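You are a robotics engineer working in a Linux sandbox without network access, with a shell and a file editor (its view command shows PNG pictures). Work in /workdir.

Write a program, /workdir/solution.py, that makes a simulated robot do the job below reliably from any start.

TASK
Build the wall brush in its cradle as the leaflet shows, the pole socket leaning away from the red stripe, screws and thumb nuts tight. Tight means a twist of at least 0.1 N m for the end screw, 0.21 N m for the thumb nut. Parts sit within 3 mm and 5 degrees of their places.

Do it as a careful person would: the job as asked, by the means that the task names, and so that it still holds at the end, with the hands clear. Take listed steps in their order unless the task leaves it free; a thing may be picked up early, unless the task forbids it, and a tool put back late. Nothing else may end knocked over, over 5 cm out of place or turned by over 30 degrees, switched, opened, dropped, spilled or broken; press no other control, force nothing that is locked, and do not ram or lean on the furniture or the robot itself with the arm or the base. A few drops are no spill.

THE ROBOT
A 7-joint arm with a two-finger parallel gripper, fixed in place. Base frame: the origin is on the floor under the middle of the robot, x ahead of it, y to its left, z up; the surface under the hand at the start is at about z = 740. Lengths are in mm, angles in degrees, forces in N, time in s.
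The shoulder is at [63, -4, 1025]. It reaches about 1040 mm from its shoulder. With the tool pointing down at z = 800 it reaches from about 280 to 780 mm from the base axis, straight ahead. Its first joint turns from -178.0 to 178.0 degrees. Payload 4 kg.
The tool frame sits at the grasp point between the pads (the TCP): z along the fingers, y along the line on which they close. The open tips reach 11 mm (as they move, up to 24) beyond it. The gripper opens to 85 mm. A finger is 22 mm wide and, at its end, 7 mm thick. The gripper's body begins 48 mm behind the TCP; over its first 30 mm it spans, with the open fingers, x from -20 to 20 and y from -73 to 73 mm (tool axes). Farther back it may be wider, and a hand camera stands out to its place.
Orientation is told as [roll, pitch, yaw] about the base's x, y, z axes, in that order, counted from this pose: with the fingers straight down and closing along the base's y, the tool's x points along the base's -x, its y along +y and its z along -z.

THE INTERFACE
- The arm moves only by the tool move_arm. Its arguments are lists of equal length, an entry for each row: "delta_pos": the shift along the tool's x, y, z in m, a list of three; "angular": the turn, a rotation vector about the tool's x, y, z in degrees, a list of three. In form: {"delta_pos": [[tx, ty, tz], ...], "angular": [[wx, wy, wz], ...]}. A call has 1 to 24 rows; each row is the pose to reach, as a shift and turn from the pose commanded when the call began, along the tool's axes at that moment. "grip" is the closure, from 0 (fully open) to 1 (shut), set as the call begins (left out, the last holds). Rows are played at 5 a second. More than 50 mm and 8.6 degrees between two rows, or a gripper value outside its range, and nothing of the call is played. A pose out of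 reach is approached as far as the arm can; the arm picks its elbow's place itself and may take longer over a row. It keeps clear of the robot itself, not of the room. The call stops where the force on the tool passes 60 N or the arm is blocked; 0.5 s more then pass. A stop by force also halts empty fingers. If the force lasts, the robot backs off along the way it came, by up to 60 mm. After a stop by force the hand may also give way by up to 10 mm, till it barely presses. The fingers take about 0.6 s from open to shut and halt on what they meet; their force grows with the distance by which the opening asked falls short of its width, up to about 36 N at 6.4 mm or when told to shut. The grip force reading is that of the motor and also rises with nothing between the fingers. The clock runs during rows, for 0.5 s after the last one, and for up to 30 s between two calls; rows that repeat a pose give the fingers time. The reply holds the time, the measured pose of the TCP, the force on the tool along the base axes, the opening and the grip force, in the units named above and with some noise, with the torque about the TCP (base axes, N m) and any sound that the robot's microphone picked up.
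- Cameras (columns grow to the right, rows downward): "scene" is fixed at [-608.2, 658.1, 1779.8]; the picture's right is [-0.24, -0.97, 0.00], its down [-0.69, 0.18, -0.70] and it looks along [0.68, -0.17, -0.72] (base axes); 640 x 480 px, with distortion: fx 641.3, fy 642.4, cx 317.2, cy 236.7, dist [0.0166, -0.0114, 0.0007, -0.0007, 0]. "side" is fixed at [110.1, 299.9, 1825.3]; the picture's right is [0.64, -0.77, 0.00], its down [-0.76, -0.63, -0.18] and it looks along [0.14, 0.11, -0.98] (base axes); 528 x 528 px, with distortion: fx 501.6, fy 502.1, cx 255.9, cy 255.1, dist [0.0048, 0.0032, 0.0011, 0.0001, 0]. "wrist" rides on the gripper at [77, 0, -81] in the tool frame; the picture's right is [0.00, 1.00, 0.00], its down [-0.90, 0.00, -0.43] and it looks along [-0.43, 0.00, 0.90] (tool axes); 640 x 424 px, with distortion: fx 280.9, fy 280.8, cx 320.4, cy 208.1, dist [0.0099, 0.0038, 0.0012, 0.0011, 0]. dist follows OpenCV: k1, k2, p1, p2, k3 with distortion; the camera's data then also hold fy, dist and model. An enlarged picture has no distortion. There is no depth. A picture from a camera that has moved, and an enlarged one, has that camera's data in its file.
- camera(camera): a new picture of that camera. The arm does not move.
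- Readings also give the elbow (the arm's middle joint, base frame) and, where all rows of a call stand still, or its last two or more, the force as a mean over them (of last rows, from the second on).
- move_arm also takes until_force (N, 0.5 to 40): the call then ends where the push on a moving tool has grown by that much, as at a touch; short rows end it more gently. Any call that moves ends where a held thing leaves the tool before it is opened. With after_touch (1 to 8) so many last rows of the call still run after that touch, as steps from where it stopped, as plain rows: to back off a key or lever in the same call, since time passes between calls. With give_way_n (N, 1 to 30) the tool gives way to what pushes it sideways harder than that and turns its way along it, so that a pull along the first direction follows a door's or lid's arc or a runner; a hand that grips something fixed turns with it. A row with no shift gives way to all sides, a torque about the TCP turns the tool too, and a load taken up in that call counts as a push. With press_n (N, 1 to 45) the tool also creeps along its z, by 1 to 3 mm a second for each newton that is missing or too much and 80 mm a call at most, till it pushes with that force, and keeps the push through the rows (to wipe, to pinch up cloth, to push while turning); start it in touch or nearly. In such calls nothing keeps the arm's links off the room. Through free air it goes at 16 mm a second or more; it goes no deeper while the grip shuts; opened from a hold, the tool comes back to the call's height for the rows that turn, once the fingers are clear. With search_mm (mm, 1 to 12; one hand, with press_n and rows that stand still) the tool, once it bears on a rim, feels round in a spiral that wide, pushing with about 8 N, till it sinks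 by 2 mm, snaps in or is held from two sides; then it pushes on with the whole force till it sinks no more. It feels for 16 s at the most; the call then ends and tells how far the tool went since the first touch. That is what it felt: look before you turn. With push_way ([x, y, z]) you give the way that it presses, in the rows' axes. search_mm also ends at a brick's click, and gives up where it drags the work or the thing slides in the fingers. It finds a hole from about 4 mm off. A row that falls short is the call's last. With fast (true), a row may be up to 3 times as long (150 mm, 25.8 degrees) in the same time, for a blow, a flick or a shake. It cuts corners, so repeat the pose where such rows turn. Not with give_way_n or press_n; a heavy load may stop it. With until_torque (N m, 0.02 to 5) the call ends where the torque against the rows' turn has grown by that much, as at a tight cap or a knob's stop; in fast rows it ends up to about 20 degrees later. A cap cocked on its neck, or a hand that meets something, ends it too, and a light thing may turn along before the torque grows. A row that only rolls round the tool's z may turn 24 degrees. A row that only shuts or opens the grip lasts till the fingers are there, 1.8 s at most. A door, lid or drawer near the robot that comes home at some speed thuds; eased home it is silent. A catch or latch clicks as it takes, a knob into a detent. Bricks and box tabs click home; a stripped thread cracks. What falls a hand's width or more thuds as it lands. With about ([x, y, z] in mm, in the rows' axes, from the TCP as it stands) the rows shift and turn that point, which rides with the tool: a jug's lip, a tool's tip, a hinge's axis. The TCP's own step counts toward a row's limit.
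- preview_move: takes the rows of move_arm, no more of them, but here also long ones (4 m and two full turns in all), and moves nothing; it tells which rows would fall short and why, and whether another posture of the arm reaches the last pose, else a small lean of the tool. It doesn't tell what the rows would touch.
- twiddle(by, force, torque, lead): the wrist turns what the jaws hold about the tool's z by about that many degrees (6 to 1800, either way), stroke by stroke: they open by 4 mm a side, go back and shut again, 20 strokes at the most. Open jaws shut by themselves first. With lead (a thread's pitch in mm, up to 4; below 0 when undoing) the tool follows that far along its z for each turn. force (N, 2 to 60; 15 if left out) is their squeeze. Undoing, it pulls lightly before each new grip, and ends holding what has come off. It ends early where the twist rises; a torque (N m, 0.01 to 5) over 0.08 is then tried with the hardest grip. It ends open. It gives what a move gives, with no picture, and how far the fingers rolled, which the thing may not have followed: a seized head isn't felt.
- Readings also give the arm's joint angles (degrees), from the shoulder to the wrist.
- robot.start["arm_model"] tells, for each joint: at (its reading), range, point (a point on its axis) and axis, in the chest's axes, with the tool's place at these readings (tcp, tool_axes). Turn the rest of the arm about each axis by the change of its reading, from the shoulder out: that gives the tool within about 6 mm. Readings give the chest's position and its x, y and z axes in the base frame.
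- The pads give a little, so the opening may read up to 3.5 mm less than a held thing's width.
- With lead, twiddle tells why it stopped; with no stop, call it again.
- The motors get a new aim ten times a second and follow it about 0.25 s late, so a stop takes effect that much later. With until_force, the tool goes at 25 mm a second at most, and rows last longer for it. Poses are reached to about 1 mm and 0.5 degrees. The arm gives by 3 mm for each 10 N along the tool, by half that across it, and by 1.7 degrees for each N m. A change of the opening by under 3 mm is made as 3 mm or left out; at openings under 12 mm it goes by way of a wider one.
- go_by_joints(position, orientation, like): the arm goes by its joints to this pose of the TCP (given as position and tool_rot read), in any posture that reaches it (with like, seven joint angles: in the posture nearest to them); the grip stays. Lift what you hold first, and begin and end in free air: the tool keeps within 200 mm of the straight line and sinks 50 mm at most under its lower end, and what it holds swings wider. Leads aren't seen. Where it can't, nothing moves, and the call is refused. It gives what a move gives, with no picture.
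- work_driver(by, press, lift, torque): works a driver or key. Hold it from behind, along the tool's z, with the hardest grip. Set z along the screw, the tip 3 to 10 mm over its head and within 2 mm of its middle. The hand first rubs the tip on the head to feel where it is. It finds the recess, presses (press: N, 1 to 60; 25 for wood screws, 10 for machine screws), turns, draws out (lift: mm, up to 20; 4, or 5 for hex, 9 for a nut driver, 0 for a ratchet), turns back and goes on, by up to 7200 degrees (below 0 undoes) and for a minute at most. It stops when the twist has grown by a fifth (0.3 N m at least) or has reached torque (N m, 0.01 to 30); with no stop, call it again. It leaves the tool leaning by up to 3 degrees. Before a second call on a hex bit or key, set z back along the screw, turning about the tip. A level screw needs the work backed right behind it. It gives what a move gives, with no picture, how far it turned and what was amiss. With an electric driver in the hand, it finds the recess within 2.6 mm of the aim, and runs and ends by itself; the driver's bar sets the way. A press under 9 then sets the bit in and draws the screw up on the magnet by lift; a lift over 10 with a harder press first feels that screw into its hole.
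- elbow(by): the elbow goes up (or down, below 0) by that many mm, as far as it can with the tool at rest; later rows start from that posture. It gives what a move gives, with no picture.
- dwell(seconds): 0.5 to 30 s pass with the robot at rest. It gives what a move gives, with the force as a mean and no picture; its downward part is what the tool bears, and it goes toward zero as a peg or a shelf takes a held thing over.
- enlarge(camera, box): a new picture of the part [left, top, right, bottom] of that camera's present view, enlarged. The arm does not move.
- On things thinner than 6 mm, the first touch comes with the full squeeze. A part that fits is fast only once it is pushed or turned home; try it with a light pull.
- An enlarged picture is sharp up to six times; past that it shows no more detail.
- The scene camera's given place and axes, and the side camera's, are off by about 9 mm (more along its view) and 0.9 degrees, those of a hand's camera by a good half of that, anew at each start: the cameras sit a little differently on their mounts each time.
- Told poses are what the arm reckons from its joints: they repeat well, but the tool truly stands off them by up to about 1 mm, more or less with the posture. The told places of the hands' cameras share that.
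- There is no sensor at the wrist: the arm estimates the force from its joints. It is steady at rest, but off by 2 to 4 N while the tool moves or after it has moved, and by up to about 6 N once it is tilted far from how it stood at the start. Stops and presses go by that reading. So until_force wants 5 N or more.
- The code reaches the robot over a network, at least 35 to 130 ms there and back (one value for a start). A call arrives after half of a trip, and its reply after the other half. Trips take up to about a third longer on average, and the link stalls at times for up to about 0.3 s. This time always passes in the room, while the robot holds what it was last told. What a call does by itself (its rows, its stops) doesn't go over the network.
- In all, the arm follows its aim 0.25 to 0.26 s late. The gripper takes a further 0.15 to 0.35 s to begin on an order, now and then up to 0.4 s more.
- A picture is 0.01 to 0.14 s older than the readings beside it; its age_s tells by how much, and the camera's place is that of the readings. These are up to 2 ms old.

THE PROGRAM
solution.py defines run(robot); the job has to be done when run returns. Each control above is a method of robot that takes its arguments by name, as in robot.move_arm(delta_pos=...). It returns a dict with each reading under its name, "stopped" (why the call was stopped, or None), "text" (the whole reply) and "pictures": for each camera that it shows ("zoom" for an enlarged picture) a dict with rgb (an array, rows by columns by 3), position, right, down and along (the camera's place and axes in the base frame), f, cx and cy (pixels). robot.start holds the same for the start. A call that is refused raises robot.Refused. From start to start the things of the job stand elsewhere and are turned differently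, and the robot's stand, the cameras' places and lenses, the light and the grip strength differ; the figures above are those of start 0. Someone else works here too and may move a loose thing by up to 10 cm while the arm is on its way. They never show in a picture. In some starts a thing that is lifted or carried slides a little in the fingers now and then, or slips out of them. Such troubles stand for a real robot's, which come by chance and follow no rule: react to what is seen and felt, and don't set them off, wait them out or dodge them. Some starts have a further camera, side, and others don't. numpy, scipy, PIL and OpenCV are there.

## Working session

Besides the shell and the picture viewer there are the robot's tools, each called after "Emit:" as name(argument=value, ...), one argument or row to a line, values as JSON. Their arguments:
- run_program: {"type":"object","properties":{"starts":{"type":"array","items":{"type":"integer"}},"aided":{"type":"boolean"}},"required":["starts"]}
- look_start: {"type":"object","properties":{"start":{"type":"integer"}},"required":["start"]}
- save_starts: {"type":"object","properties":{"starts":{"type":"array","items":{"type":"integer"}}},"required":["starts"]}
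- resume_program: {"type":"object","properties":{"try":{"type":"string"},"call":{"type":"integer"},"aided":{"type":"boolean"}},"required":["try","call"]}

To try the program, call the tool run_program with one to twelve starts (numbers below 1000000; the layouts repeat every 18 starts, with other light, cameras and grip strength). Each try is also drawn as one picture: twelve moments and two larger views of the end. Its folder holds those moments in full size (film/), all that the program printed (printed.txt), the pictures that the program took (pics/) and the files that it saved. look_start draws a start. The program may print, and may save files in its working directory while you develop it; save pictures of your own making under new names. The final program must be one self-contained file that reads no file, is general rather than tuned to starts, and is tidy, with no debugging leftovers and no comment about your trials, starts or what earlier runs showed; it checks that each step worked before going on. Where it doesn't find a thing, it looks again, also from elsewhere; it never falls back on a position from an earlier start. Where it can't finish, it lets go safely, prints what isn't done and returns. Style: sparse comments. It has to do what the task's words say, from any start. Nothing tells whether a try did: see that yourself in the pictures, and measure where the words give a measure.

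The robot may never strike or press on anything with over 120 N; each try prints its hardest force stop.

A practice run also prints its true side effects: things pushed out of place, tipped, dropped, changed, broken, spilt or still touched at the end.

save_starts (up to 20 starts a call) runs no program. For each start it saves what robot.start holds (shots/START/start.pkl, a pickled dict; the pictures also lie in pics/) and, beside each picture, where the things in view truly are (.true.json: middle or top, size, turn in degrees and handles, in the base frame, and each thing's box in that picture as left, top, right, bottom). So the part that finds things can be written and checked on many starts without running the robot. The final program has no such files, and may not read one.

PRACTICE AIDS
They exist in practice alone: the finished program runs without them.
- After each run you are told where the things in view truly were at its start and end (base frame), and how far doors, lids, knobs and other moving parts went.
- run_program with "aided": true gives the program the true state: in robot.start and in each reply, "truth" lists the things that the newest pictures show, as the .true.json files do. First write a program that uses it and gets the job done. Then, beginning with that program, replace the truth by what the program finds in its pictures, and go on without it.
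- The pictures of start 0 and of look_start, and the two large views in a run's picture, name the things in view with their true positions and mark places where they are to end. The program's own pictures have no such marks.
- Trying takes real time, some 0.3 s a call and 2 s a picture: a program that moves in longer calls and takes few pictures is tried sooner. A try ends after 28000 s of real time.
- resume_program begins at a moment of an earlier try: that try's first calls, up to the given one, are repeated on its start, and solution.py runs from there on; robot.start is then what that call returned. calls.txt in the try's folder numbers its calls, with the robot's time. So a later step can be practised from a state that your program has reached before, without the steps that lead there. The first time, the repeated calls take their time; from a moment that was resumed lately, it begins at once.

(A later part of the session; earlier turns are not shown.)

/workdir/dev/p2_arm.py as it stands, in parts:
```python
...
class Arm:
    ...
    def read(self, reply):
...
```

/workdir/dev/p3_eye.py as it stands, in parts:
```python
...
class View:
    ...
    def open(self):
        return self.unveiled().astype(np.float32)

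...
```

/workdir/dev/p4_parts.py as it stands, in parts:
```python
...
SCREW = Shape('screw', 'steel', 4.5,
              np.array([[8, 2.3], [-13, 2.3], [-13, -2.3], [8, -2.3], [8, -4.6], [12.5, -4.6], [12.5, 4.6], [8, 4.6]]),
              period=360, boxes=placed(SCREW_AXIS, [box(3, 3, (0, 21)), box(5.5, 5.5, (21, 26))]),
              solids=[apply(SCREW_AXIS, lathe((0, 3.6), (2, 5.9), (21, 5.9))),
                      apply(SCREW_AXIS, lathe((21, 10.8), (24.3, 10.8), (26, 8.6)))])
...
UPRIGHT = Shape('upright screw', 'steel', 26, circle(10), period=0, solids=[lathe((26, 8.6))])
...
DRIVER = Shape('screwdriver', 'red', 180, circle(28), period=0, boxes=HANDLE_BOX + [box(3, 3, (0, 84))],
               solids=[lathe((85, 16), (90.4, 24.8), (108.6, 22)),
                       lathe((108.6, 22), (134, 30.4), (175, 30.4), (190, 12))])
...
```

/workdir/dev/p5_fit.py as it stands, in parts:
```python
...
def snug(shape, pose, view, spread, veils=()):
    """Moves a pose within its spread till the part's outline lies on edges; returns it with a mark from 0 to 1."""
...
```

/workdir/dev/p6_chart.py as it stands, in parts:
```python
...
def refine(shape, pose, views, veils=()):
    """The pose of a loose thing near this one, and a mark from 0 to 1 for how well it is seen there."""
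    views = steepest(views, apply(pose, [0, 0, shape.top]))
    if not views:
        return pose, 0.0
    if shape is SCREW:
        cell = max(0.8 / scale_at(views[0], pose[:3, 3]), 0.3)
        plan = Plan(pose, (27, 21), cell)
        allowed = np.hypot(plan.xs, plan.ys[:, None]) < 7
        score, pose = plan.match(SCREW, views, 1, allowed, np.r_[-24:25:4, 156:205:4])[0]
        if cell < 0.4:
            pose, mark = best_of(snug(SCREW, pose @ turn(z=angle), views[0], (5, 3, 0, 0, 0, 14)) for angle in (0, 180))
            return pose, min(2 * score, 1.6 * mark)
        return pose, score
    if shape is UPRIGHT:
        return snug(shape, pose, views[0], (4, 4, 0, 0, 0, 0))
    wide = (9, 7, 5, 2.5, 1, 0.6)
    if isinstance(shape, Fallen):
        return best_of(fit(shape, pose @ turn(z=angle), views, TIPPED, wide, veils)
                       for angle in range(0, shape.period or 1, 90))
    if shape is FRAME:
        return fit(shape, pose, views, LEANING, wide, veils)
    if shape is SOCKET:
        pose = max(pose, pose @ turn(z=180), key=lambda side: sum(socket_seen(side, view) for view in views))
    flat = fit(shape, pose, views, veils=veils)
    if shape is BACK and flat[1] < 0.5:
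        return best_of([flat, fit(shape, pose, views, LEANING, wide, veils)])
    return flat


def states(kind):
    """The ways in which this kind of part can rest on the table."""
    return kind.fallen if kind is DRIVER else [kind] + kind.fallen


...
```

```bash
cd /workdir; cat dev/p9*.py; cat dev/devrun.py dev/off.py dev/n.sh
```

```text
# ---------------------------------------------------------------- the job

BLOCKS = (WHITE, BLACK, YELLOW, BLACK, WHITE)
SCREW_TWIST, NUT_TWIST = 0.24, 0.32
HEAD_LOOSE, HEAD_TIGHT, SCREW_PITCH, RECESS = 9.0, 3.9, 1.0, 3.4
NUT_START, NUT_TRAVEL, NUT_PITCH, STROKE = 30.5, 7.5, 1.25, 75.0


class Job(Handler):
    def __init__(self, robot):
        super().__init__(robot)
        self.tight, self.hand_clear = set(), False

    def built(self, shape, x=0):
        """The part that is built in at this place along the cradle, or None."""
        return next((thing for thing in self.things if thing.shape is shape and thing.built
                     and abs(apply(inv(self.cradle.pose), thing.place)[0] - x) < 20), None)

    def remeasure(self, thing, around=None):
        """Fits a built part afresh from where the hand is; True if it is in its place."""
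        view = self.view_of(thing.shape, thing.pose) if around is None else self.eye.look(around)
        veils = boxes_of(self.others(thing, self.cradle))
        if self.held:
            veils += placed(self.arm.pose @ self.in_hand, self.held.shape.boxes)
        pose, share = fit(thing.shape, thing.pose, [view], (2, 2, 0.05, 0.02, 0.02, 0.6), (4, 2, 1, 0.6), veils)
        note('remeasure', thing.shape.name, share, untwist(inv(thing.pose) @ pose), err(thing.shape, pose), show=(view, thing.shape, pose))  #dev
        found = share > 0.4 and np.less(gap(pose, thing.pose), (5, 4)).all()
        if found:
            thing.pose = pose
        return found

    def confirm(self, check, thing):
        """Makes the check from here, and if it fails, from two other places."""
        for skip in (0, 12):
            if check(thing):
                return True
            self.travel(self.vantage(thing.place, 230, skip))
        return check(thing)

    def build_in(self, pose):
        thing = self.release(pose)
        if not self.confirm(self.remeasure, thing):
            raise Trouble(f'the {thing.shape.name} is not seen in its place')
        thing.built = True

    def lay_frame(self):
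        place = self.cradle.pose @ shift(z=LEDGE)
        target = self.take(FRAME, turned(FRAME, place))
        self.travel(self.tool_for(shift(z=26) @ target))
        self.check_hold()
        self.seat(target, 12)
        self.build_in(place)

    def set_block(self, shape, x):
        frame, window = self.built(FRAME), shift(x, 0, FRAME.top - 38)
        target = self.take(shape, turned(shape, frame.pose @ window))
        self.travel(self.tool_for(shift(z=62) @ target))
        self.arm.line(self.tool_for(shift(z=50) @ target))
        self.check_hold()
        self.remeasure(frame, surround(apply(frame.pose, [x, 0, FRAME.top]), 80))
        target = alike(shape, frame.pose @ window, target)
        self.arm.settle(self.tool_for(shift(z=42) @ target), 0.9)
        if self.arm.line(self.tool_for(shift(z=19) @ target), step=3, until_force=8) and self.feel_in(target, 6) > 24:
            raise Trouble('the bristles missed the window')
        self.seat(target, 15)
        self.build_in(target)

    def lay_back(self):
        place = self.built(FRAME).pose @ shift(z=FRAME.top)
        target = self.take(BACK, turned(BACK, place))
        self.travel(self.tool_for(shift(z=30) @ target))
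        self.check_hold()
        self.seat(target, 13)
        self.build_in(place)
        self.travel(self.vantage(place[:3, 3], 280))
        self.remeasure(self.built(BACK))

    def find_head(self, head):
        """Measures where a screw's head stands; False if there is none."""
        view = self.eye.look(surround(head.place, 20))
        veils = placed(self.arm.pose @ self.in_hand, self.held.shape.boxes) if self.held else ()
        pose, mark = snug(HEAD, head.pose, view, (3, 3, 0, 0, 0, 0), veils)
        note('head', mark, untwist(inv(head.pose) @ pose), show=(view, HEAD, pose))  #dev
        if mark > 0.5:
            head.pose = pose
        return mark > 0.5

    def find_hole(self, hole):
        """Where the hole shows between the fingers that hold a screw over it."""
        view = self.eye.look(surround(hole[:3, 3], 16))
        seen, mark = snug(HOLE, hole, view, (3.5, 3.5, 0, 0, 0, 0), placed(view.tool @ self.in_hand, SCREW.boxes))
        note('hole', mark, untwist(inv(hole) @ seen)[:2], 'ahead', (seen - hole)[:3, 3] @ unit(view.tool[:3, 2] * [1, 1, 0]), show=(view, HOLE, seen))  #dev
        return seen if mark > 0.45 else hole

    def stand_screw(self, x):
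        arm, hole = self.arm, self.built(BACK).pose @ shift(x, 0, BACK.top)
        target = self.take(SCREW, turned(SCREW, hole @ shift(z=-4) @ inv(SCREW_AXIS)))
        self.travel(self.tool_for(shift(z=36) @ target))
        self.check_hold()
        for ahead in (0, -1.7, 1.7, -3.2, 3.2, 0):
            arm.line(self.tool_for(shift(z=15) @ target), step=8)
            self.check_hold()
            aim = shift(*ahead * np.cross(UP, arm.pose[:3, 1])) @ self.find_hole(hole)
            place = alike(SCREW, aim @ shift(z=-8) @ inv(SCREW_AXIS), target)
            arm.settle(self.tool_for(shift(z=13) @ place), 0.5, (self.in_hand @ SCREW_AXIS)[:3, 3])
            if self.lower(place) < 1.8:
                break
        else:
            if self.feel_in(place, 4) > 1.8:
                raise Trouble('the screw did not go into its hole')
        self.things.remove(self.release(place))
        if not self.confirm(self.find_head, Thing(HEAD, aim @ shift(z=HEAD_LOOSE))):
            raise Trouble('the screw does not stand in its hole')
        self.things.append(Thing(HEAD, hole @ shift(z=HEAD_LOOSE), built=True))

    def poised(self, point):
        """The tool straight down with the bit's tip at the point and the last joint wound back for a stroke."""
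        poses = [tool_pose(point, yaw) @ shift(*-self.in_hand[:3, 3]) for yaw in range(0, 360, 10)]
        return poses[np.abs(self.arm.posture(poses)[0][:, 6] - 130).argmin()]

    def turn_screw(self, head):
        """One stroke, in steps that get short near the end; tells if the bit kept its recess and the twist rose."""
        arm, tip, start = self.arm, self.in_hand[:3, 3], self.poised(head.place + 3 * UP)
        home = self.built(BACK).place[2] + BACK.top + HEAD_TIGHT
        arm.settle(start, 0.5, tip)
        arm.line(shift(z=-8) @ start, step=1, until_force=5)
        turned, firm, seated = 0.0, 0, False
        while firm == 1 or (firm == 0 and turned < (270 if seated else 90)):
            step = 12.0 if firm else 90.0 if head.place[2] > home + 1.6 else 22.5
            arm.roll(step, 8, about=tip.tolist(), press_n=7)
            turned += step
            seated = abs((arm.pose @ self.in_hand)[2, 3] + RECESS - head.place[2]) < 1.6
            note('step', step, (arm.pose @ self.in_hand)[:3, 3] - head.place, head.place[2] - home, arm.force, arm.reply['moment'][2])  #dev
            head.pose[2, 3] = max(head.place[2] - seated * SCREW_PITCH * step / 360, home)
            firm = firm + 1 if seated and arm.reply['moment'][2] > SCREW_TWIST else 0
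        arm.line(shift(z=24) @ arm.pose, step=8)
        arm.roll(-turned, 23)
        arm.raise_elbow()
        return seated, firm > 1

    def drive_screw(self, x):
        back, head = self.built(BACK), self.built(HEAD, x)
        if not self.held:
            self.take(DRIVER, turned(DRIVER, shift(z=20) @ head.pose))
        self.travel(self.poised(head.place + 32 * UP))
        seated = False
        for _ in range(16):
            if not seated:
                self.gauge_driver(apply(back.pose, [x - 23 * np.sign(x), 0, BACK.top]))
            self.arm.line(self.poised(head.place + 18 * UP))
            self.sight_bit()
            if norm(self.in_hand[:2, 3]) > 8:
                raise Trouble('the screwdriver sits askew in the fingers')
            if not self.find_head(head):
                if not self.confirm(self.find_head, head):
                    self.things.remove(head)
                    raise Trouble('the screw is not in its hole')
                self.travel(self.poised(head.place + 18 * UP))
            seated, tight = self.turn_screw(head)
            if tight:
                return self.tight.add(x)
        raise Trouble('the screw did not come tight')

    def driver_stowed(self):
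        return any(thing.shape is DRIVER for thing in self.others())

    def stow_driver(self):
        if self.held:
            self.put_away()
        elif self.loose(DRIVER).shape is not DRIVER:
            self.go_for(self.loose(DRIVER), [])

    def set_socket(self):
        back = self.built(BACK)
        self.take(SOCKET, [back.pose @ shift(z=BACK.top)])
        self.travel(self.tool_for(back.pose @ shift(z=BACK.top + 42)))
        self.check_hold()
        self.remeasure(back)
        self.seat(back.pose @ shift(z=BACK.top), 25)
        self.build_in(back.pose @ shift(z=BACK.top))

    def stroke_start(self, x, sunk=0.0):
        """The tool's pose on a nut, such that a stroke from there clears the socket's tube."""
        nut, spin = self.built(BACK).pose @ shift(x, 0, NUT_START), 55 if x < 0 else 200
        return shift(z=-sunk) @ min((nut @ pinch(28, 6, spin + side, 0) for side in (0, 180)),
                                    key=lambda pose: abs(self.arm.posture(pose @ turn(z=STROKE / 2))[0][0, 6]))

    def stroke(self, start, torque=NUT_TWIST, by=STROKE):
        """Turns a nut by one stroke and rolls back; returns how far that draws it down and whether the twist rose."""
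        arm = self.arm
        reply = arm.call('twiddle', by=by, force=15, torque=torque, lead=NUT_PITCH)
        arm.asked = arm.opening
        arm.line(start, spin=8)
        return reply['fingers rolled'] / 360 * NUT_PITCH, 'twist' in (reply['stopped'] or '')

    def find_nut(self, nut):
        """Measures how high a nut sits on its stud; False if it is not there."""
        view = self.view_of(NUT, nut.pose)
        pose, share = fit(NUT, nut.pose, [view], (0.5, 0.5, 5, 0.02, 0.02, 0))
        note('nut', share, untwist(inv(nut.pose) @ pose), err(NUT, pose), show=(view, NUT, pose))  #dev
        if share > 0.3:
            nut.pose = shift(z=pose[2, 3] - nut.place[2]) @ nut.pose
        return share > 0.3

    def confirm_nut(self, nut):
        """Lifts the hand off the nut and returns how far the nut is down."""
        self.arm.line(shift(z=30) @ self.arm.pose, step=8)
        if not self.confirm(self.find_nut, nut):
            nut.built, self.sought = False, nut
            raise Trouble('the thumb nut is not on its stud')
        return self.sunk(nut)

    def sunk(self, nut):
        return self.built(BACK).place[2] + NUT_START - nut.place[2]

    def start_nut(self, x):
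        back = self.built(BACK)

        def target():
            return shift(*apply(back.pose, [x, 0, NUT_START])) @ turn(z=heading(self.stroke_start(x) @ self.in_hand))

        self.take(NUT, turned(NUT, back.pose @ shift(x, 0, NUT_START)))
        self.travel(self.tool_for(shift(z=32) @ target()))
        self.check_hold()
        self.remeasure(back)
        self.seat(target(), 10)
        nut = self.held
        nut.pose, nut.built, self.held, self.arm.load = target(), True, None, None
        self.stroke(self.arm.pose)
        self.confirm_nut(nut)

    def tighten_nut(self, x):
        arm, nut = self.arm, self.built(NUT, x)
        sunk, firm = np.clip(self.sunk(nut), 0, NUT_TRAVEL), 0
        if gap(arm.pose, shift(z=30) @ self.stroke_start(x, sunk))[0] > 8:
            arm.grip(44)
            self.travel(shift(z=30) @ self.stroke_start(x, sunk))
        arm.line(shift(z=22) @ self.stroke_start(x, sunk))
        if arm.line(self.stroke_start(x, sunk), step=4, until_force=9):
            raise Trouble('the fingers met something at the thumb nut')
        for _ in range(44):
            drawn, rose = self.stroke(self.stroke_start(x, sunk))
            sunk, firm = min(sunk + drawn, NUT_TRAVEL), firm + 1 if rose else 0
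            if firm == 2:
                self.stroke(self.stroke_start(x, sunk), NUT_TWIST + 0.15, 30)
                break
        nut.pose = shift(z=self.sunk(nut) - sunk) @ nut.pose
        if self.confirm_nut(nut) < NUT_TRAVEL - 2.5 or firm < 2:
            raise Trouble('the thumb nut is not tight on the socket')
        self.tight.add(x)

    def stand_back(self):
        self.travel(self.vantage(self.built(BACK).place, 330))
        self.hand_clear = True

    def steps_left(self):
        """The steps that are not done, in their order, each as its name, its method and the method's arguments."""
        steps = [(self.cradle, 'finding the cradle', self.get_bearings),
                 (self.built(FRAME), 'the frame', self.lay_frame)]
        steps += [(self.built(shape, x), f'the {shape.name} at {x} mm', self.set_block, shape, x)
                  for shape, x in zip(BLOCKS, WINDOWS)]
        steps += [(self.built(BACK), 'the back', self.lay_back)]
        steps += [(self.built(HEAD, x), f'the screw at {x} mm', self.stand_screw, x) for x in SCREW_HOLES]
        steps += [(x in self.tight, f'tightening the screw at {x} mm', self.drive_screw, x) for x in SCREW_HOLES]
        steps += [(self.driver_stowed(), 'putting the screwdriver back', self.stow_driver),
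                  (self.built(SOCKET), 'the socket', self.set_socket)]
        for x in STUDS:
            steps += [(self.built(NUT, x), f'the thumb nut at {x} mm', self.start_nut, x),
                      (x in self.tight, f'tightening the thumb nut at {x} mm', self.tighten_nut, x)]
        steps += [(self.hand_clear, 'taking the hand away', self.stand_back)]
        return [step for done, *step in steps if not done]

    def free_hand(self):
        """Recovers from a step that went wrong; as a last resort it lowers what it holds and lets go."""
        for _ in range(4):
            try:
                return self.recover()
            except Exception as trouble:
                print(f'recovering: {trouble}')
                note('TROUBLE recovering', trouble, '' if isinstance(trouble, Trouble) else traceback.format_exc())  #dev
        if self.held:
            with contextlib.suppress(Trouble):
                self.arm.line(shift(z=self.level - self.arm.pose[2, 3]) @ self.arm.pose, step=5, until_force=8)
                self.release(self.arm.pose @ self.in_hand)

    def build(self):
        tries = collections.Counter()
        while self.steps_left():
            name, method, *arguments = self.steps_left()[0]
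            tries[name] += 1
            if tries[name] > 6:
                return
            try:
                method(*arguments)
                stepped(self, name)  #dev
            except Exception as trouble:
                print(f'{name}: {trouble}')
                note('TROUBLE', name, trouble, '' if isinstance(trouble, Trouble) else traceback.format_exc())  #dev
                self.free_hand()
                stepped(self, 'recovery')  #dev


def run(robot):
    job = Job(robot)
    job.build()
    left = [step[0] for step in job.steps_left()]
    print('Not done: ' + '; '.join(left) if left else 'The brush is built.')


import pickle, base64, time, traceback
np.set_printoptions(suppress=True, precision=1, linewidth=200)
NM={'brush frame':FRAME,'brush back':BACK,'vinyl bristle block':WHITE,'concrete bristle block':BLACK,'grout bristle block':YELLOW,'pole socket':SOCKET,'thumb nut':NUT,'tool block':TOOL_BLOCK,'end screw':SCREW,'frame rest':REST,'screw block':SCREW_BLOCK,'leaflet':LEAFLET,'cross screwdriver':DRIVER}
SHAPES={s.name:s for s in list(NM.values())+[CRADLE,HEAD]}
SHAPES.update({f'{k.name}#{i}':s for k in list(SHAPES.values()) for i,s in enumerate(k.fallen)})
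KEY={v:k for k,v in SHAPES.items()}
DEV=dict(n=0,truth=[],log=[],shown=0)
def err(shape,pose):
    pose=pose@shape.rest; shape=shape.kind
    c=[t for t in DEV['truth'] if NM.get(t['name']) is shape]
    if not c: return ''
    pts=skin(shape.boxes,50); mid=apply(pose,(pts.min(0)+pts.max(0))/2)
    t=min(c,key=lambda t:norm(mid-t['centre']))
    return f"[true {np.array(t['centre'])-mid} y{wrap(t['yaw']-heading(pose),shape.period or 1e-9):.0f} t{t['tilt']}]"
def note(*a,show=None):
    line=f"{DEV['n']} "+' '.join(f'{x:.2f}' if isinstance(x,(float,np.floating)) else str(x) for x in a)
    open('notes.txt','a').write(line+'\n')
    if a[0]=='TROUBLE':
        DEV['troubles']=DEV.get('troubles',0)+1
        if DEV['troubles']>=globals().get('MAXT',5): raise Halt
    if show:
        v,sh,T=show; im=np.clip(v.colours[...,::-1],0,255).astype(np.uint8).copy()
        for p in v.project(apply(T,contour(v,sh,T)[0])):
            if abs(p).max()<5000: cv2.circle(im,(int(round(p[0]*16)),int(round(p[1]*16))),10,(0,255,0),-1,cv2.LINE_AA,4)
        cv2.imwrite(f"fit_{DEV['n']:04d}_{a[0]}.jpg",im)
class Proxy:
    def __init__(s,robot): s._r=robot; s.clock=0; s.start=robot.start; s.Refused=robot.Refused
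    def __getattr__(s,name):
        f=getattr(s._r,name)
        def g(**k):
            DEV['n']+=1; DEV['made']=DEV.get('made',0)+1
            if DEV['made']>globals().get('MAXC',1150): raise Halt
            r=f(**k); s.clock=r.get('clock') or s.clock
            if r.get('position') is not None: open('moves.txt','a').write(f"{DEV['n']} {name} {len(k.get('delta_pos',[]))} {np.array(k.get('delta_pos',[[0]])[-1])*1000} {np.array(k.get('angular',[[0]])[-1])} -> {r['position']} {r['tool_rot']} F{r['contact_force']} M{r.get('moment')} w{r['gripper_width']} q{r['joint angles']} {r['stopped'] or ''}\n")
            if r.get('truth') and r.get('pictures'): DEV['truth']=r['truth']
            if name not in('move_arm','enlarge','elbow') and (name!='twiddle' or r['stopped']): note(name,k,r['text'][:900].replace('\n',' | '))
            elif r.get('stopped') and 'until_force' not in k: note('stopped',r['stopped'])
            for l in r['text'].split('\n'):
                if 'sound' in l or 'thud' in l or 'click' in l: note('sound',l[:200])
            return r
        return g
def dump(job,i):
    st=dict(v2=1,i=i,n=DEV['n'],things=[(KEY[t.shape],t.pose,t.built) for t in job.things],error=job.eye.error,balance=job.eye.balance,
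            outline=job.outline,level=job.level,middle=getattr(job,'middle',0),asked=job.arm.asked,load=job.arm.load,
            held=job.things.index(job.held) if job.held else None,in_hand=job.in_hand,tight=job.tight,reply={k:v for k,v in job.arm.reply.items() if k not in('pictures','truth')},
            start={k:(v if k!='pictures' else {'wrist':dict(v['wrist'],rgb=v['wrist']['rgb'].shape)}) for k,v in job.arm.robot.start.items() if k!='truth'})
    pickle.dump(st,open(f"ck_{DEV['n']:04d}_{i}.pkl",'wb'))
def restore(robot,st):
    now=robot.start; s=st['start']; s['pictures']['wrist']['rgb']=np.zeros(s['pictures']['wrist']['rgb'],np.uint8)
    robot.start=s; job=Job(robot)
    job.arm.read(now if now.get('position') is not None else st.get('reply',{})); job.tight=st.get('tight',set())
    job.things=[Thing(SHAPES[n],p,b) for n,p,b in st['things']]; job.cradle=job.things[0]
    job.eye.error,job.eye.balance,job.outline,job.level,job.middle,job.unknown=st['error'],st['balance'],st['outline'],st['level'],st['middle'],0.0
    job.arm.asked,job.arm.load,job.in_hand=st['asked'],st['load'],st['in_hand']; job.held=None if st['held'] is None else job.things[st['held']]
    if 'v2' not in st:
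        m=job.eye.told_mount.copy(); m[:3,3]=76.9,0,-81.5; b=TOOL_DOWN[:3,:3]@(job.eye.told_mount-m)[:3,3]
        job.eye.error=inv(job.eye.told_mount)@m@job.eye.error
        for t in job.things: t.pose=shift(*-b)@t.pose
    DEV['n']=st['n']; return job
class Halt(BaseException): pass
def stepped(job,name):
    note('== done',name,job.arm.robot.clock,round(time.process_time())); DEV['i']=DEV.get('i',0)+1; dump(job,DEV['i'])
    if name==LAST: raise Halt
def run(robot):
    robot=Proxy(robot)
    if STATE: st=pickle.loads(base64.b64decode(STATE)); job=restore(robot,st); DEV['i']=st['i']
    else: job=Job(robot)
    DEV['job']=job
    try: experiment(job) if 'experiment' in globals() else job.build()
    except Halt: pass
    left=[step[0] for step in job.steps_left()]; note('END',left[:2]); print('Not done: '+left[0] if left else 'The brush is built.')
import os; os.chdir('/tmp')
exec(open('/workdir/dev/load.py').read())
exec(open('/workdir/dev/devrun.py').read())
class R0:
    start={}; Refused=Exception
def offline(ck):
    st=pickle.load(open(ck,'rb')); r=R0(); r.start={}
    return restore(r,st)
def note(*a,show=None): print(*a)

import json
def picture(job,f,opening,tool):
    m=json.load(open(f[:-4]+'.json')); m['rgb']=cv2.imread(f)[...,::-1]; return View(job.eye,m,tool,opening)
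def drawsil(v,items,crop=None):
    im=np.clip(v.colours[...,::-1],0,255).astype(np.uint8).copy()
    for sh,T,col in items:
        for p in v.project(apply(T,contour(v,sh,T)[0])): cv2.circle(im,(int(round(p[0]*16)),int(round(p[1]*16))),9,col,-1,cv2.LINE_AA,4)
    if crop:
        c=v.project(items[0][1][:3,3]); k=scale_at(v,items[0][1][:3,3])*crop/160
        im=cv2.warpAffine(im,np.array([[k,0,c[0]-160*k],[0,k,c[1]-160*k]]),(320,320),flags=cv2.WARP_INVERSE_MAP|cv2.INTER_LINEAR)
    return im
def zooms(d): return sorted(glob.glob(f'/workdir/runs/{d}/pics/*_zoom.png'),key=lambda f:int(os.path.basename(f).split('_')[0]))
def shots(d,job):
    """{call number: View} of a try"""
    calls=[int(l.split()[0].rstrip('.:')) for l in open(f'/workdir/runs/{d}/calls.txt') if 'enlarge' in l]
    w={int(l.split()[0]):float(l.split(' w')[-1].split()[0]) for l in (x.split(' q[')[0] for x in open(f'/workdir/runs/{d}/moves.txt'))}
    P={}
    for l in open(f'/workdir/runs/{d}/moves.txt'):
        m=re.search(r'-> (\[.*?\]) (\[.*?\])',l); T=shift(*eval(m[1])); T[:3,:3]=Rotation.from_euler('xyz',eval(m[2]),degrees=True).as_matrix(); P[int(l.split()[0])]=T@TOOL_DOWN
    class D(dict):
        def __missing__(s,n): k=max(k for k in w if k<=n); return picture(job,s.files[n],w[k],P[k])
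    o=D(); o.files=dict(list(zip(calls[::-1],zooms(d)[::-1]))[::-1]); return o
def tile(ims,cols,scale=1,out='/tmp/m.png'):
    ims=[cv2.resize(i,None,fx=scale,fy=scale,interpolation=cv2.INTER_AREA) for i in ims]
    h,w=max(i.shape[0] for i in ims),max(i.shape[1] for i in ims)
    ims=[np.pad(i,((0,h-i.shape[0]),(0,w-i.shape[1]),(0,0))) for i in ims]; ims+=[ims[0]*0]*(-len(ims)%cols)
    cv2.imwrite(out,np.vstack([np.hstack(ims[i:i+cols]) for i in range(0,len(ims),cols)]))
def cks(d): return sorted(glob.glob(f'/workdir/runs/{d}/ck_*.pkl'))
import glob
#!/bin/bash
# short view of a try's notes: n.sh TRY [width] [max lines]
sed -E 's/\| (gripper_force|joint angles|elbow|chest position|chest axes|clock|tool_rot): [^|]*//g; s/stopped in row [0-9]+: the force o/F/; s/; the commanded pose is now the measured one//' /workdir/runs/$1/notes.txt | cut -c1-${2:-170} | head -${3:-400}
```

```bash
cd /workdir; nproc; for d in runs/023_*; do echo $d $(stat -c '%y' $d/calls.txt | cut -c12-19) $(ls -l --time-style=full-iso $d/ck_* | awk '{print substr($7,1,8)}' | sed -n '1p;$p' | tr '\n' ' ') $(tail -1 $d/calls.txt | cut -c1-60); done; cat /tmp/s2.py /tmp/s3.py; cat dev/build.py
```

```text
2
runs/023_start37 00:00:00 16:06:02 16:54:39 561 1630.5 s elbow
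runs/023_start38 00:00:00 16:06:09 16:53:10 510 1557.2 s elbow
runs/023_start39 00:00:00 16:06:15 17:04:37 610 1885.9 s elbow
runs/023_start41 00:00:00 16:05:08 16:24:07 390 692.2 s enlarge
runs/023_start42 00:00:00 16:06:12 17:01:59 651 1848.2 s elbow
runs/023_start45 00:00:00 16:07:01 16:12:22 128 237.1 s enlarge
runs/023_start48 00:00:00 16:06:35 16:54:35 538 1615.7 s elbow
runs/023_start49 00:00:00 16:05:29 17:57:12 2345 4449.0 s move_arm
runs/023_start51 00:00:00 16:05:34 17:03:29 599 1806.4 s elbow
runs/023_start52 00:00:00 16:05:40 17:15:32 640 2200.6 s elbow
runs/023_start54 00:00:00 16:04:53 16:22:21 379 645.8 s enlarge
runs/023_start61 00:00:00 16:06:49 17:04:27 583 1862.2 s elbow
exec(open('/workdir/dev/off.py').read())
def err(*a): return ''
d='023_start41'; job=offline([c for c in cks(d) if '0309' in c][0]); S=shots(d,job)
for n in (307,309):
    t=time.time(); print([(x.shape.name,x.place) for x in job.recognise(SCREW,np.array([340,400,740]),145,S[n],4,.28)],time.time()-t)
for n,p in ((357,(900,50)),(364,(900,50)),(372,(1000,150))):
    print([(x.shape.name,x.place) for x in job.recognise(SCREW,np.array([*p,740]),145,S[n],4,.28)])
job=offline([c for c in cks(d) if '0331' in c][0]); job.chart([S[n] for n in (337,339,341,343,345,347,349)]); print([(x.shape.name,x.place) for x in job.things if x.shape.kind in (SCREW,DRIVER)]); print(job.outline.round())
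d='023_start61'; job=offline([c for c in cks(d) if '0240' in c][0]); S=shots(d,job); job.things.remove(min((t for t in job.things if t.shape is SCREW),key=lambda t:norm(t.place[:2]-(351,514))))
for n in (240,243): print([(x.shape.name,x.place) for x in job.recognise(SCREW,np.array([351,514,740]),145 if n==240 else 25,S[n],4,.28)])
exec(open('/workdir/dev/off.py').read())
def err(*a): return ''
def show(job,views,plan):
    pts=plan.points(3); allowed=(inset(job.outline,pts)>-4)&(distance(pts,boxes_of(job.others()))>2.5)
    print([(round(s,2),round(refine(UPRIGHT,p,views)[1],2),p[:2,3].round().astype(int).tolist()) for s,p in plan.match(UPRIGHT,views,4,allowed)])
d='023_start41'; job=offline([c for c in cks(d) if '0309' in c][0]); S=shots(d,job)
for n,p in ((307,(340,400)),(309,(340,400)),(357,(900,50)),(364,(900,50))): show(job,[S[n]],Plan(shift(*p,740),[150,150],1.5))
show(job,[S[n] for n in (337,339,341,343,345,347,349)],Plan(job.cradle.pose@shift(y=-20),(620,330),2))
for f in sorted(glob.glob('/tmp/cal_*.pkl'))[::4]:
    d=f[9:-4]; c=pickle.load(open(f,'rb')); job=offline(c['ck']); job.eye.error=c['error']; S=shots(d,job); show(job,[S[n] for n in c['sur']],Plan(job.cradle.pose@shift(y=-20),(620,330),2))
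"""build.py final | dev [last] [ck.pkl] [experiment.py]"""
import sys,glob,base64
src=''.join(open(f).read() for f in sorted(glob.glob('/workdir/dev/p[1-9]*_*.py')))
if sys.argv[1]=='final':
    src=''.join(l for l in src.splitlines(True) if not l.rstrip().endswith('#dev'))
else:
    a=sys.argv[2:]; last=[x for x in a if not x.endswith(('.pkl','.py'))]; ck=[x for x in a if x.endswith('.pkl')]; ex=[x for x in a if x.endswith('.py')]
    src+=open('/workdir/dev/devrun.py').read()+f"\nLAST={last[0] if last else None!r}\nSTATE={base64.b64encode(open(ck[0],'rb').read()) if ck else None!r}\n"
    for e in ex: src+=open(e).read()
compile(src,'solution.py','exec'); open('/workdir/solution.py','w').write(src)
```

```bash
cd /workdir; cat /tmp/ed.py; python3 - <<'E'
import re
p='/workdir/dev/p6_chart.py'; s=open(p).read()
s=s.replace("""        return snug(shape, pose, views[0], (4, 4, 0, 0, 0, 0))
""","""        pose, mark = snug(shape, pose, views[0], (4, 4, 0, 0, 0, 0))
        return pose, (mark - 0.55) / 0.35
""")
s=s.replace("""    return kind.fallen if kind is DRIVER else [kind] + kind.fallen
""","""    return {DRIVER: kind.fallen, SCREW: [UPRIGHT, SCREW]}.get(kind, [kind] + kind.fallen)
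""")
open(p,'w').write(s)
E
python3 /tmp/s2.py 2>&1 | cut -c1-260
```

```text
def sub(f,a,b):
    f='/workdir/dev/'+f; s=open(f).read(); assert s.count(a)==1,(f,a,s.count(a)); open(f,'w').write(s.replace(a,b))
def between(f,a,b,new):
    f='/workdir/dev/'+f; s=open(f).read(); assert s.count(a)==1,(f,a,s.count(a)); i=s.index(a); j=s.index(b,i); open(f,'w').write(s[:i]+new+s[j:])
recognise [(0.77, 0, array([354., 368.])), (0.22, 0, array([208., 430.])), (0.17, 0, array([294., 454.])), (0.14, 0, array([268., 412.]))]
[('upright screw', array([354.1, 367.7, 740. ]))] 0.6928207874298096
recognise [(0.75, 0, array([354., 367.])), (0.2, 0, array([269., 411.])), (0.19, 0, array([295., 452.])), (-0.13, 0, array([330., 544.]))]
[('upright screw', array([354.1, 367.2, 740. ]))] 0.8343322277069092
recognise [(0.42, 0, array([792., -39.])), (0.27, 1, array([801., -48.])), (0.22, 1, array([823., -95.])), (0.21, 0, array([750., -94.]))]
[('upright screw', array([792.5, -38.8, 740. ]))]
recognise [(0.45, 0, array([892.,  48.])), (0.37, 0, array([986., 142.])), (0.3, 1, array([904.,  48.])), (0.3, 1, array([1004.,  147.]))]
[('upright screw', array([892.4,  47.9, 740. ])), ('upright screw', array([986.1, 142. , 740. ])), ('screw', array([903.6,  47.6, 740. ])), ('screw', array([1003.6,  146.6,  740. ]))]
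recognise [(0.46, 0, array([893.,  48.])), (0.38, 0, array([986., 142.])), (0.3, 1, array([903.,  48.])), (0.3, 1, array([1004.,  149.]))]
[('upright screw', array([892.7,  47.7, 740. ])), ('upright screw', array([986.4, 141.7, 740. ])), ('screw', array([903.4,  47.8, 740. ])), ('screw', array([1003.7,  148.6,  740. ]))]
chart tool block [0.77, 0.29, 0.28, 0.21] 
chart socket [0.85, 0.48, 0.46, 0.26] 
chart frame rest [0.84, 0.45, 0.44, 0.38] 
chart screw block [0.9, 0.5, 0.47, 0.16] 
chart thumb nut [0.84, 0.83, 0.19, 0.17, 0.07]  
chart upright screw [0.67, -0.0, -0.08, -0.1] 
[('screw head', array([373. , 565.4, 816. ])), ('screwdriver', array([674. , 147.5, 746.1])), ('upright screw', array([354.7, 367.3, 740.1]))]
[[1163.  252.]
 [1163.  259.]
 [1138.  425.]
 [1028.  535.]
 [ 391. 1170.]
 [ 380. 1181.]
 [ 338. 1160.]
 [ 264. 1121.]
 [ 190. 1082.]
 [ 144. 1057.]
 [  84. 1004.]
 [  24.  944.]
 [ -47.  873.]
 [-121.  798.]
 [-132.  788.]
 [-139.  781.]
 [-139.  767.]
 [-135.  763.]
 [-128.  756.]
 [ -75.  703.]
 [  42.  587.]
 [  52.  576.]
 [  59.  569.]
 [ 767. -130.]
 [ 774. -130.]
 [ 781. -130.]
 [ 976.   57.]
 [ 990.   71.]
 [1032.  114.]
 [1057.  139.]
 [1067.  149.]
 [1085.  167.]]
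recognise [(0.5, 1, array([350., 515.])), (0.19, 0, array([358., 516.])), (0.02, 0, array([328., 420.])), (-0.1, 0, array([381., 473.]))]
[('screw', array([350.1, 515.4, 740. ]))]
recognise [(0.78, 1, array([349., 516.])), (0.05, 0, array([379., 518.]))]
[('screw', array([349.2, 515.9, 740. ]))]
```

```bash
cd /workdir; sed -i "s/'MAXT',5/'MAXT',6/; s/'MAXC',1150/'MAXC',1250/" dev/devrun.py; rm -rf /tmp/dev_bak_032; cp -r dev /tmp/dev_bak_032; python3 dev/build.py dev && tail -3 solution.py | cut -c1-100; python3 -m pyflakes solution.py 2>&1 | head; timeout 500 python3 dev/mock.py 0 4 2>&1 | tail -5 | cut -c1-200
```

```text
LAST=None
STATE=None
python3.13: No module named pyflakes
    1x slack -10 in build>lay_frame>take>go_for>grip 
    1x TROUBLE tightening the screw at -136 mm the bit touched nothing  
    4x TROUBLE recovering the bit touched nothing  
    5x TROUBLE tightening the screw at -136 mm the screwdriver cannot be reached  
    5x search screwdriver
```

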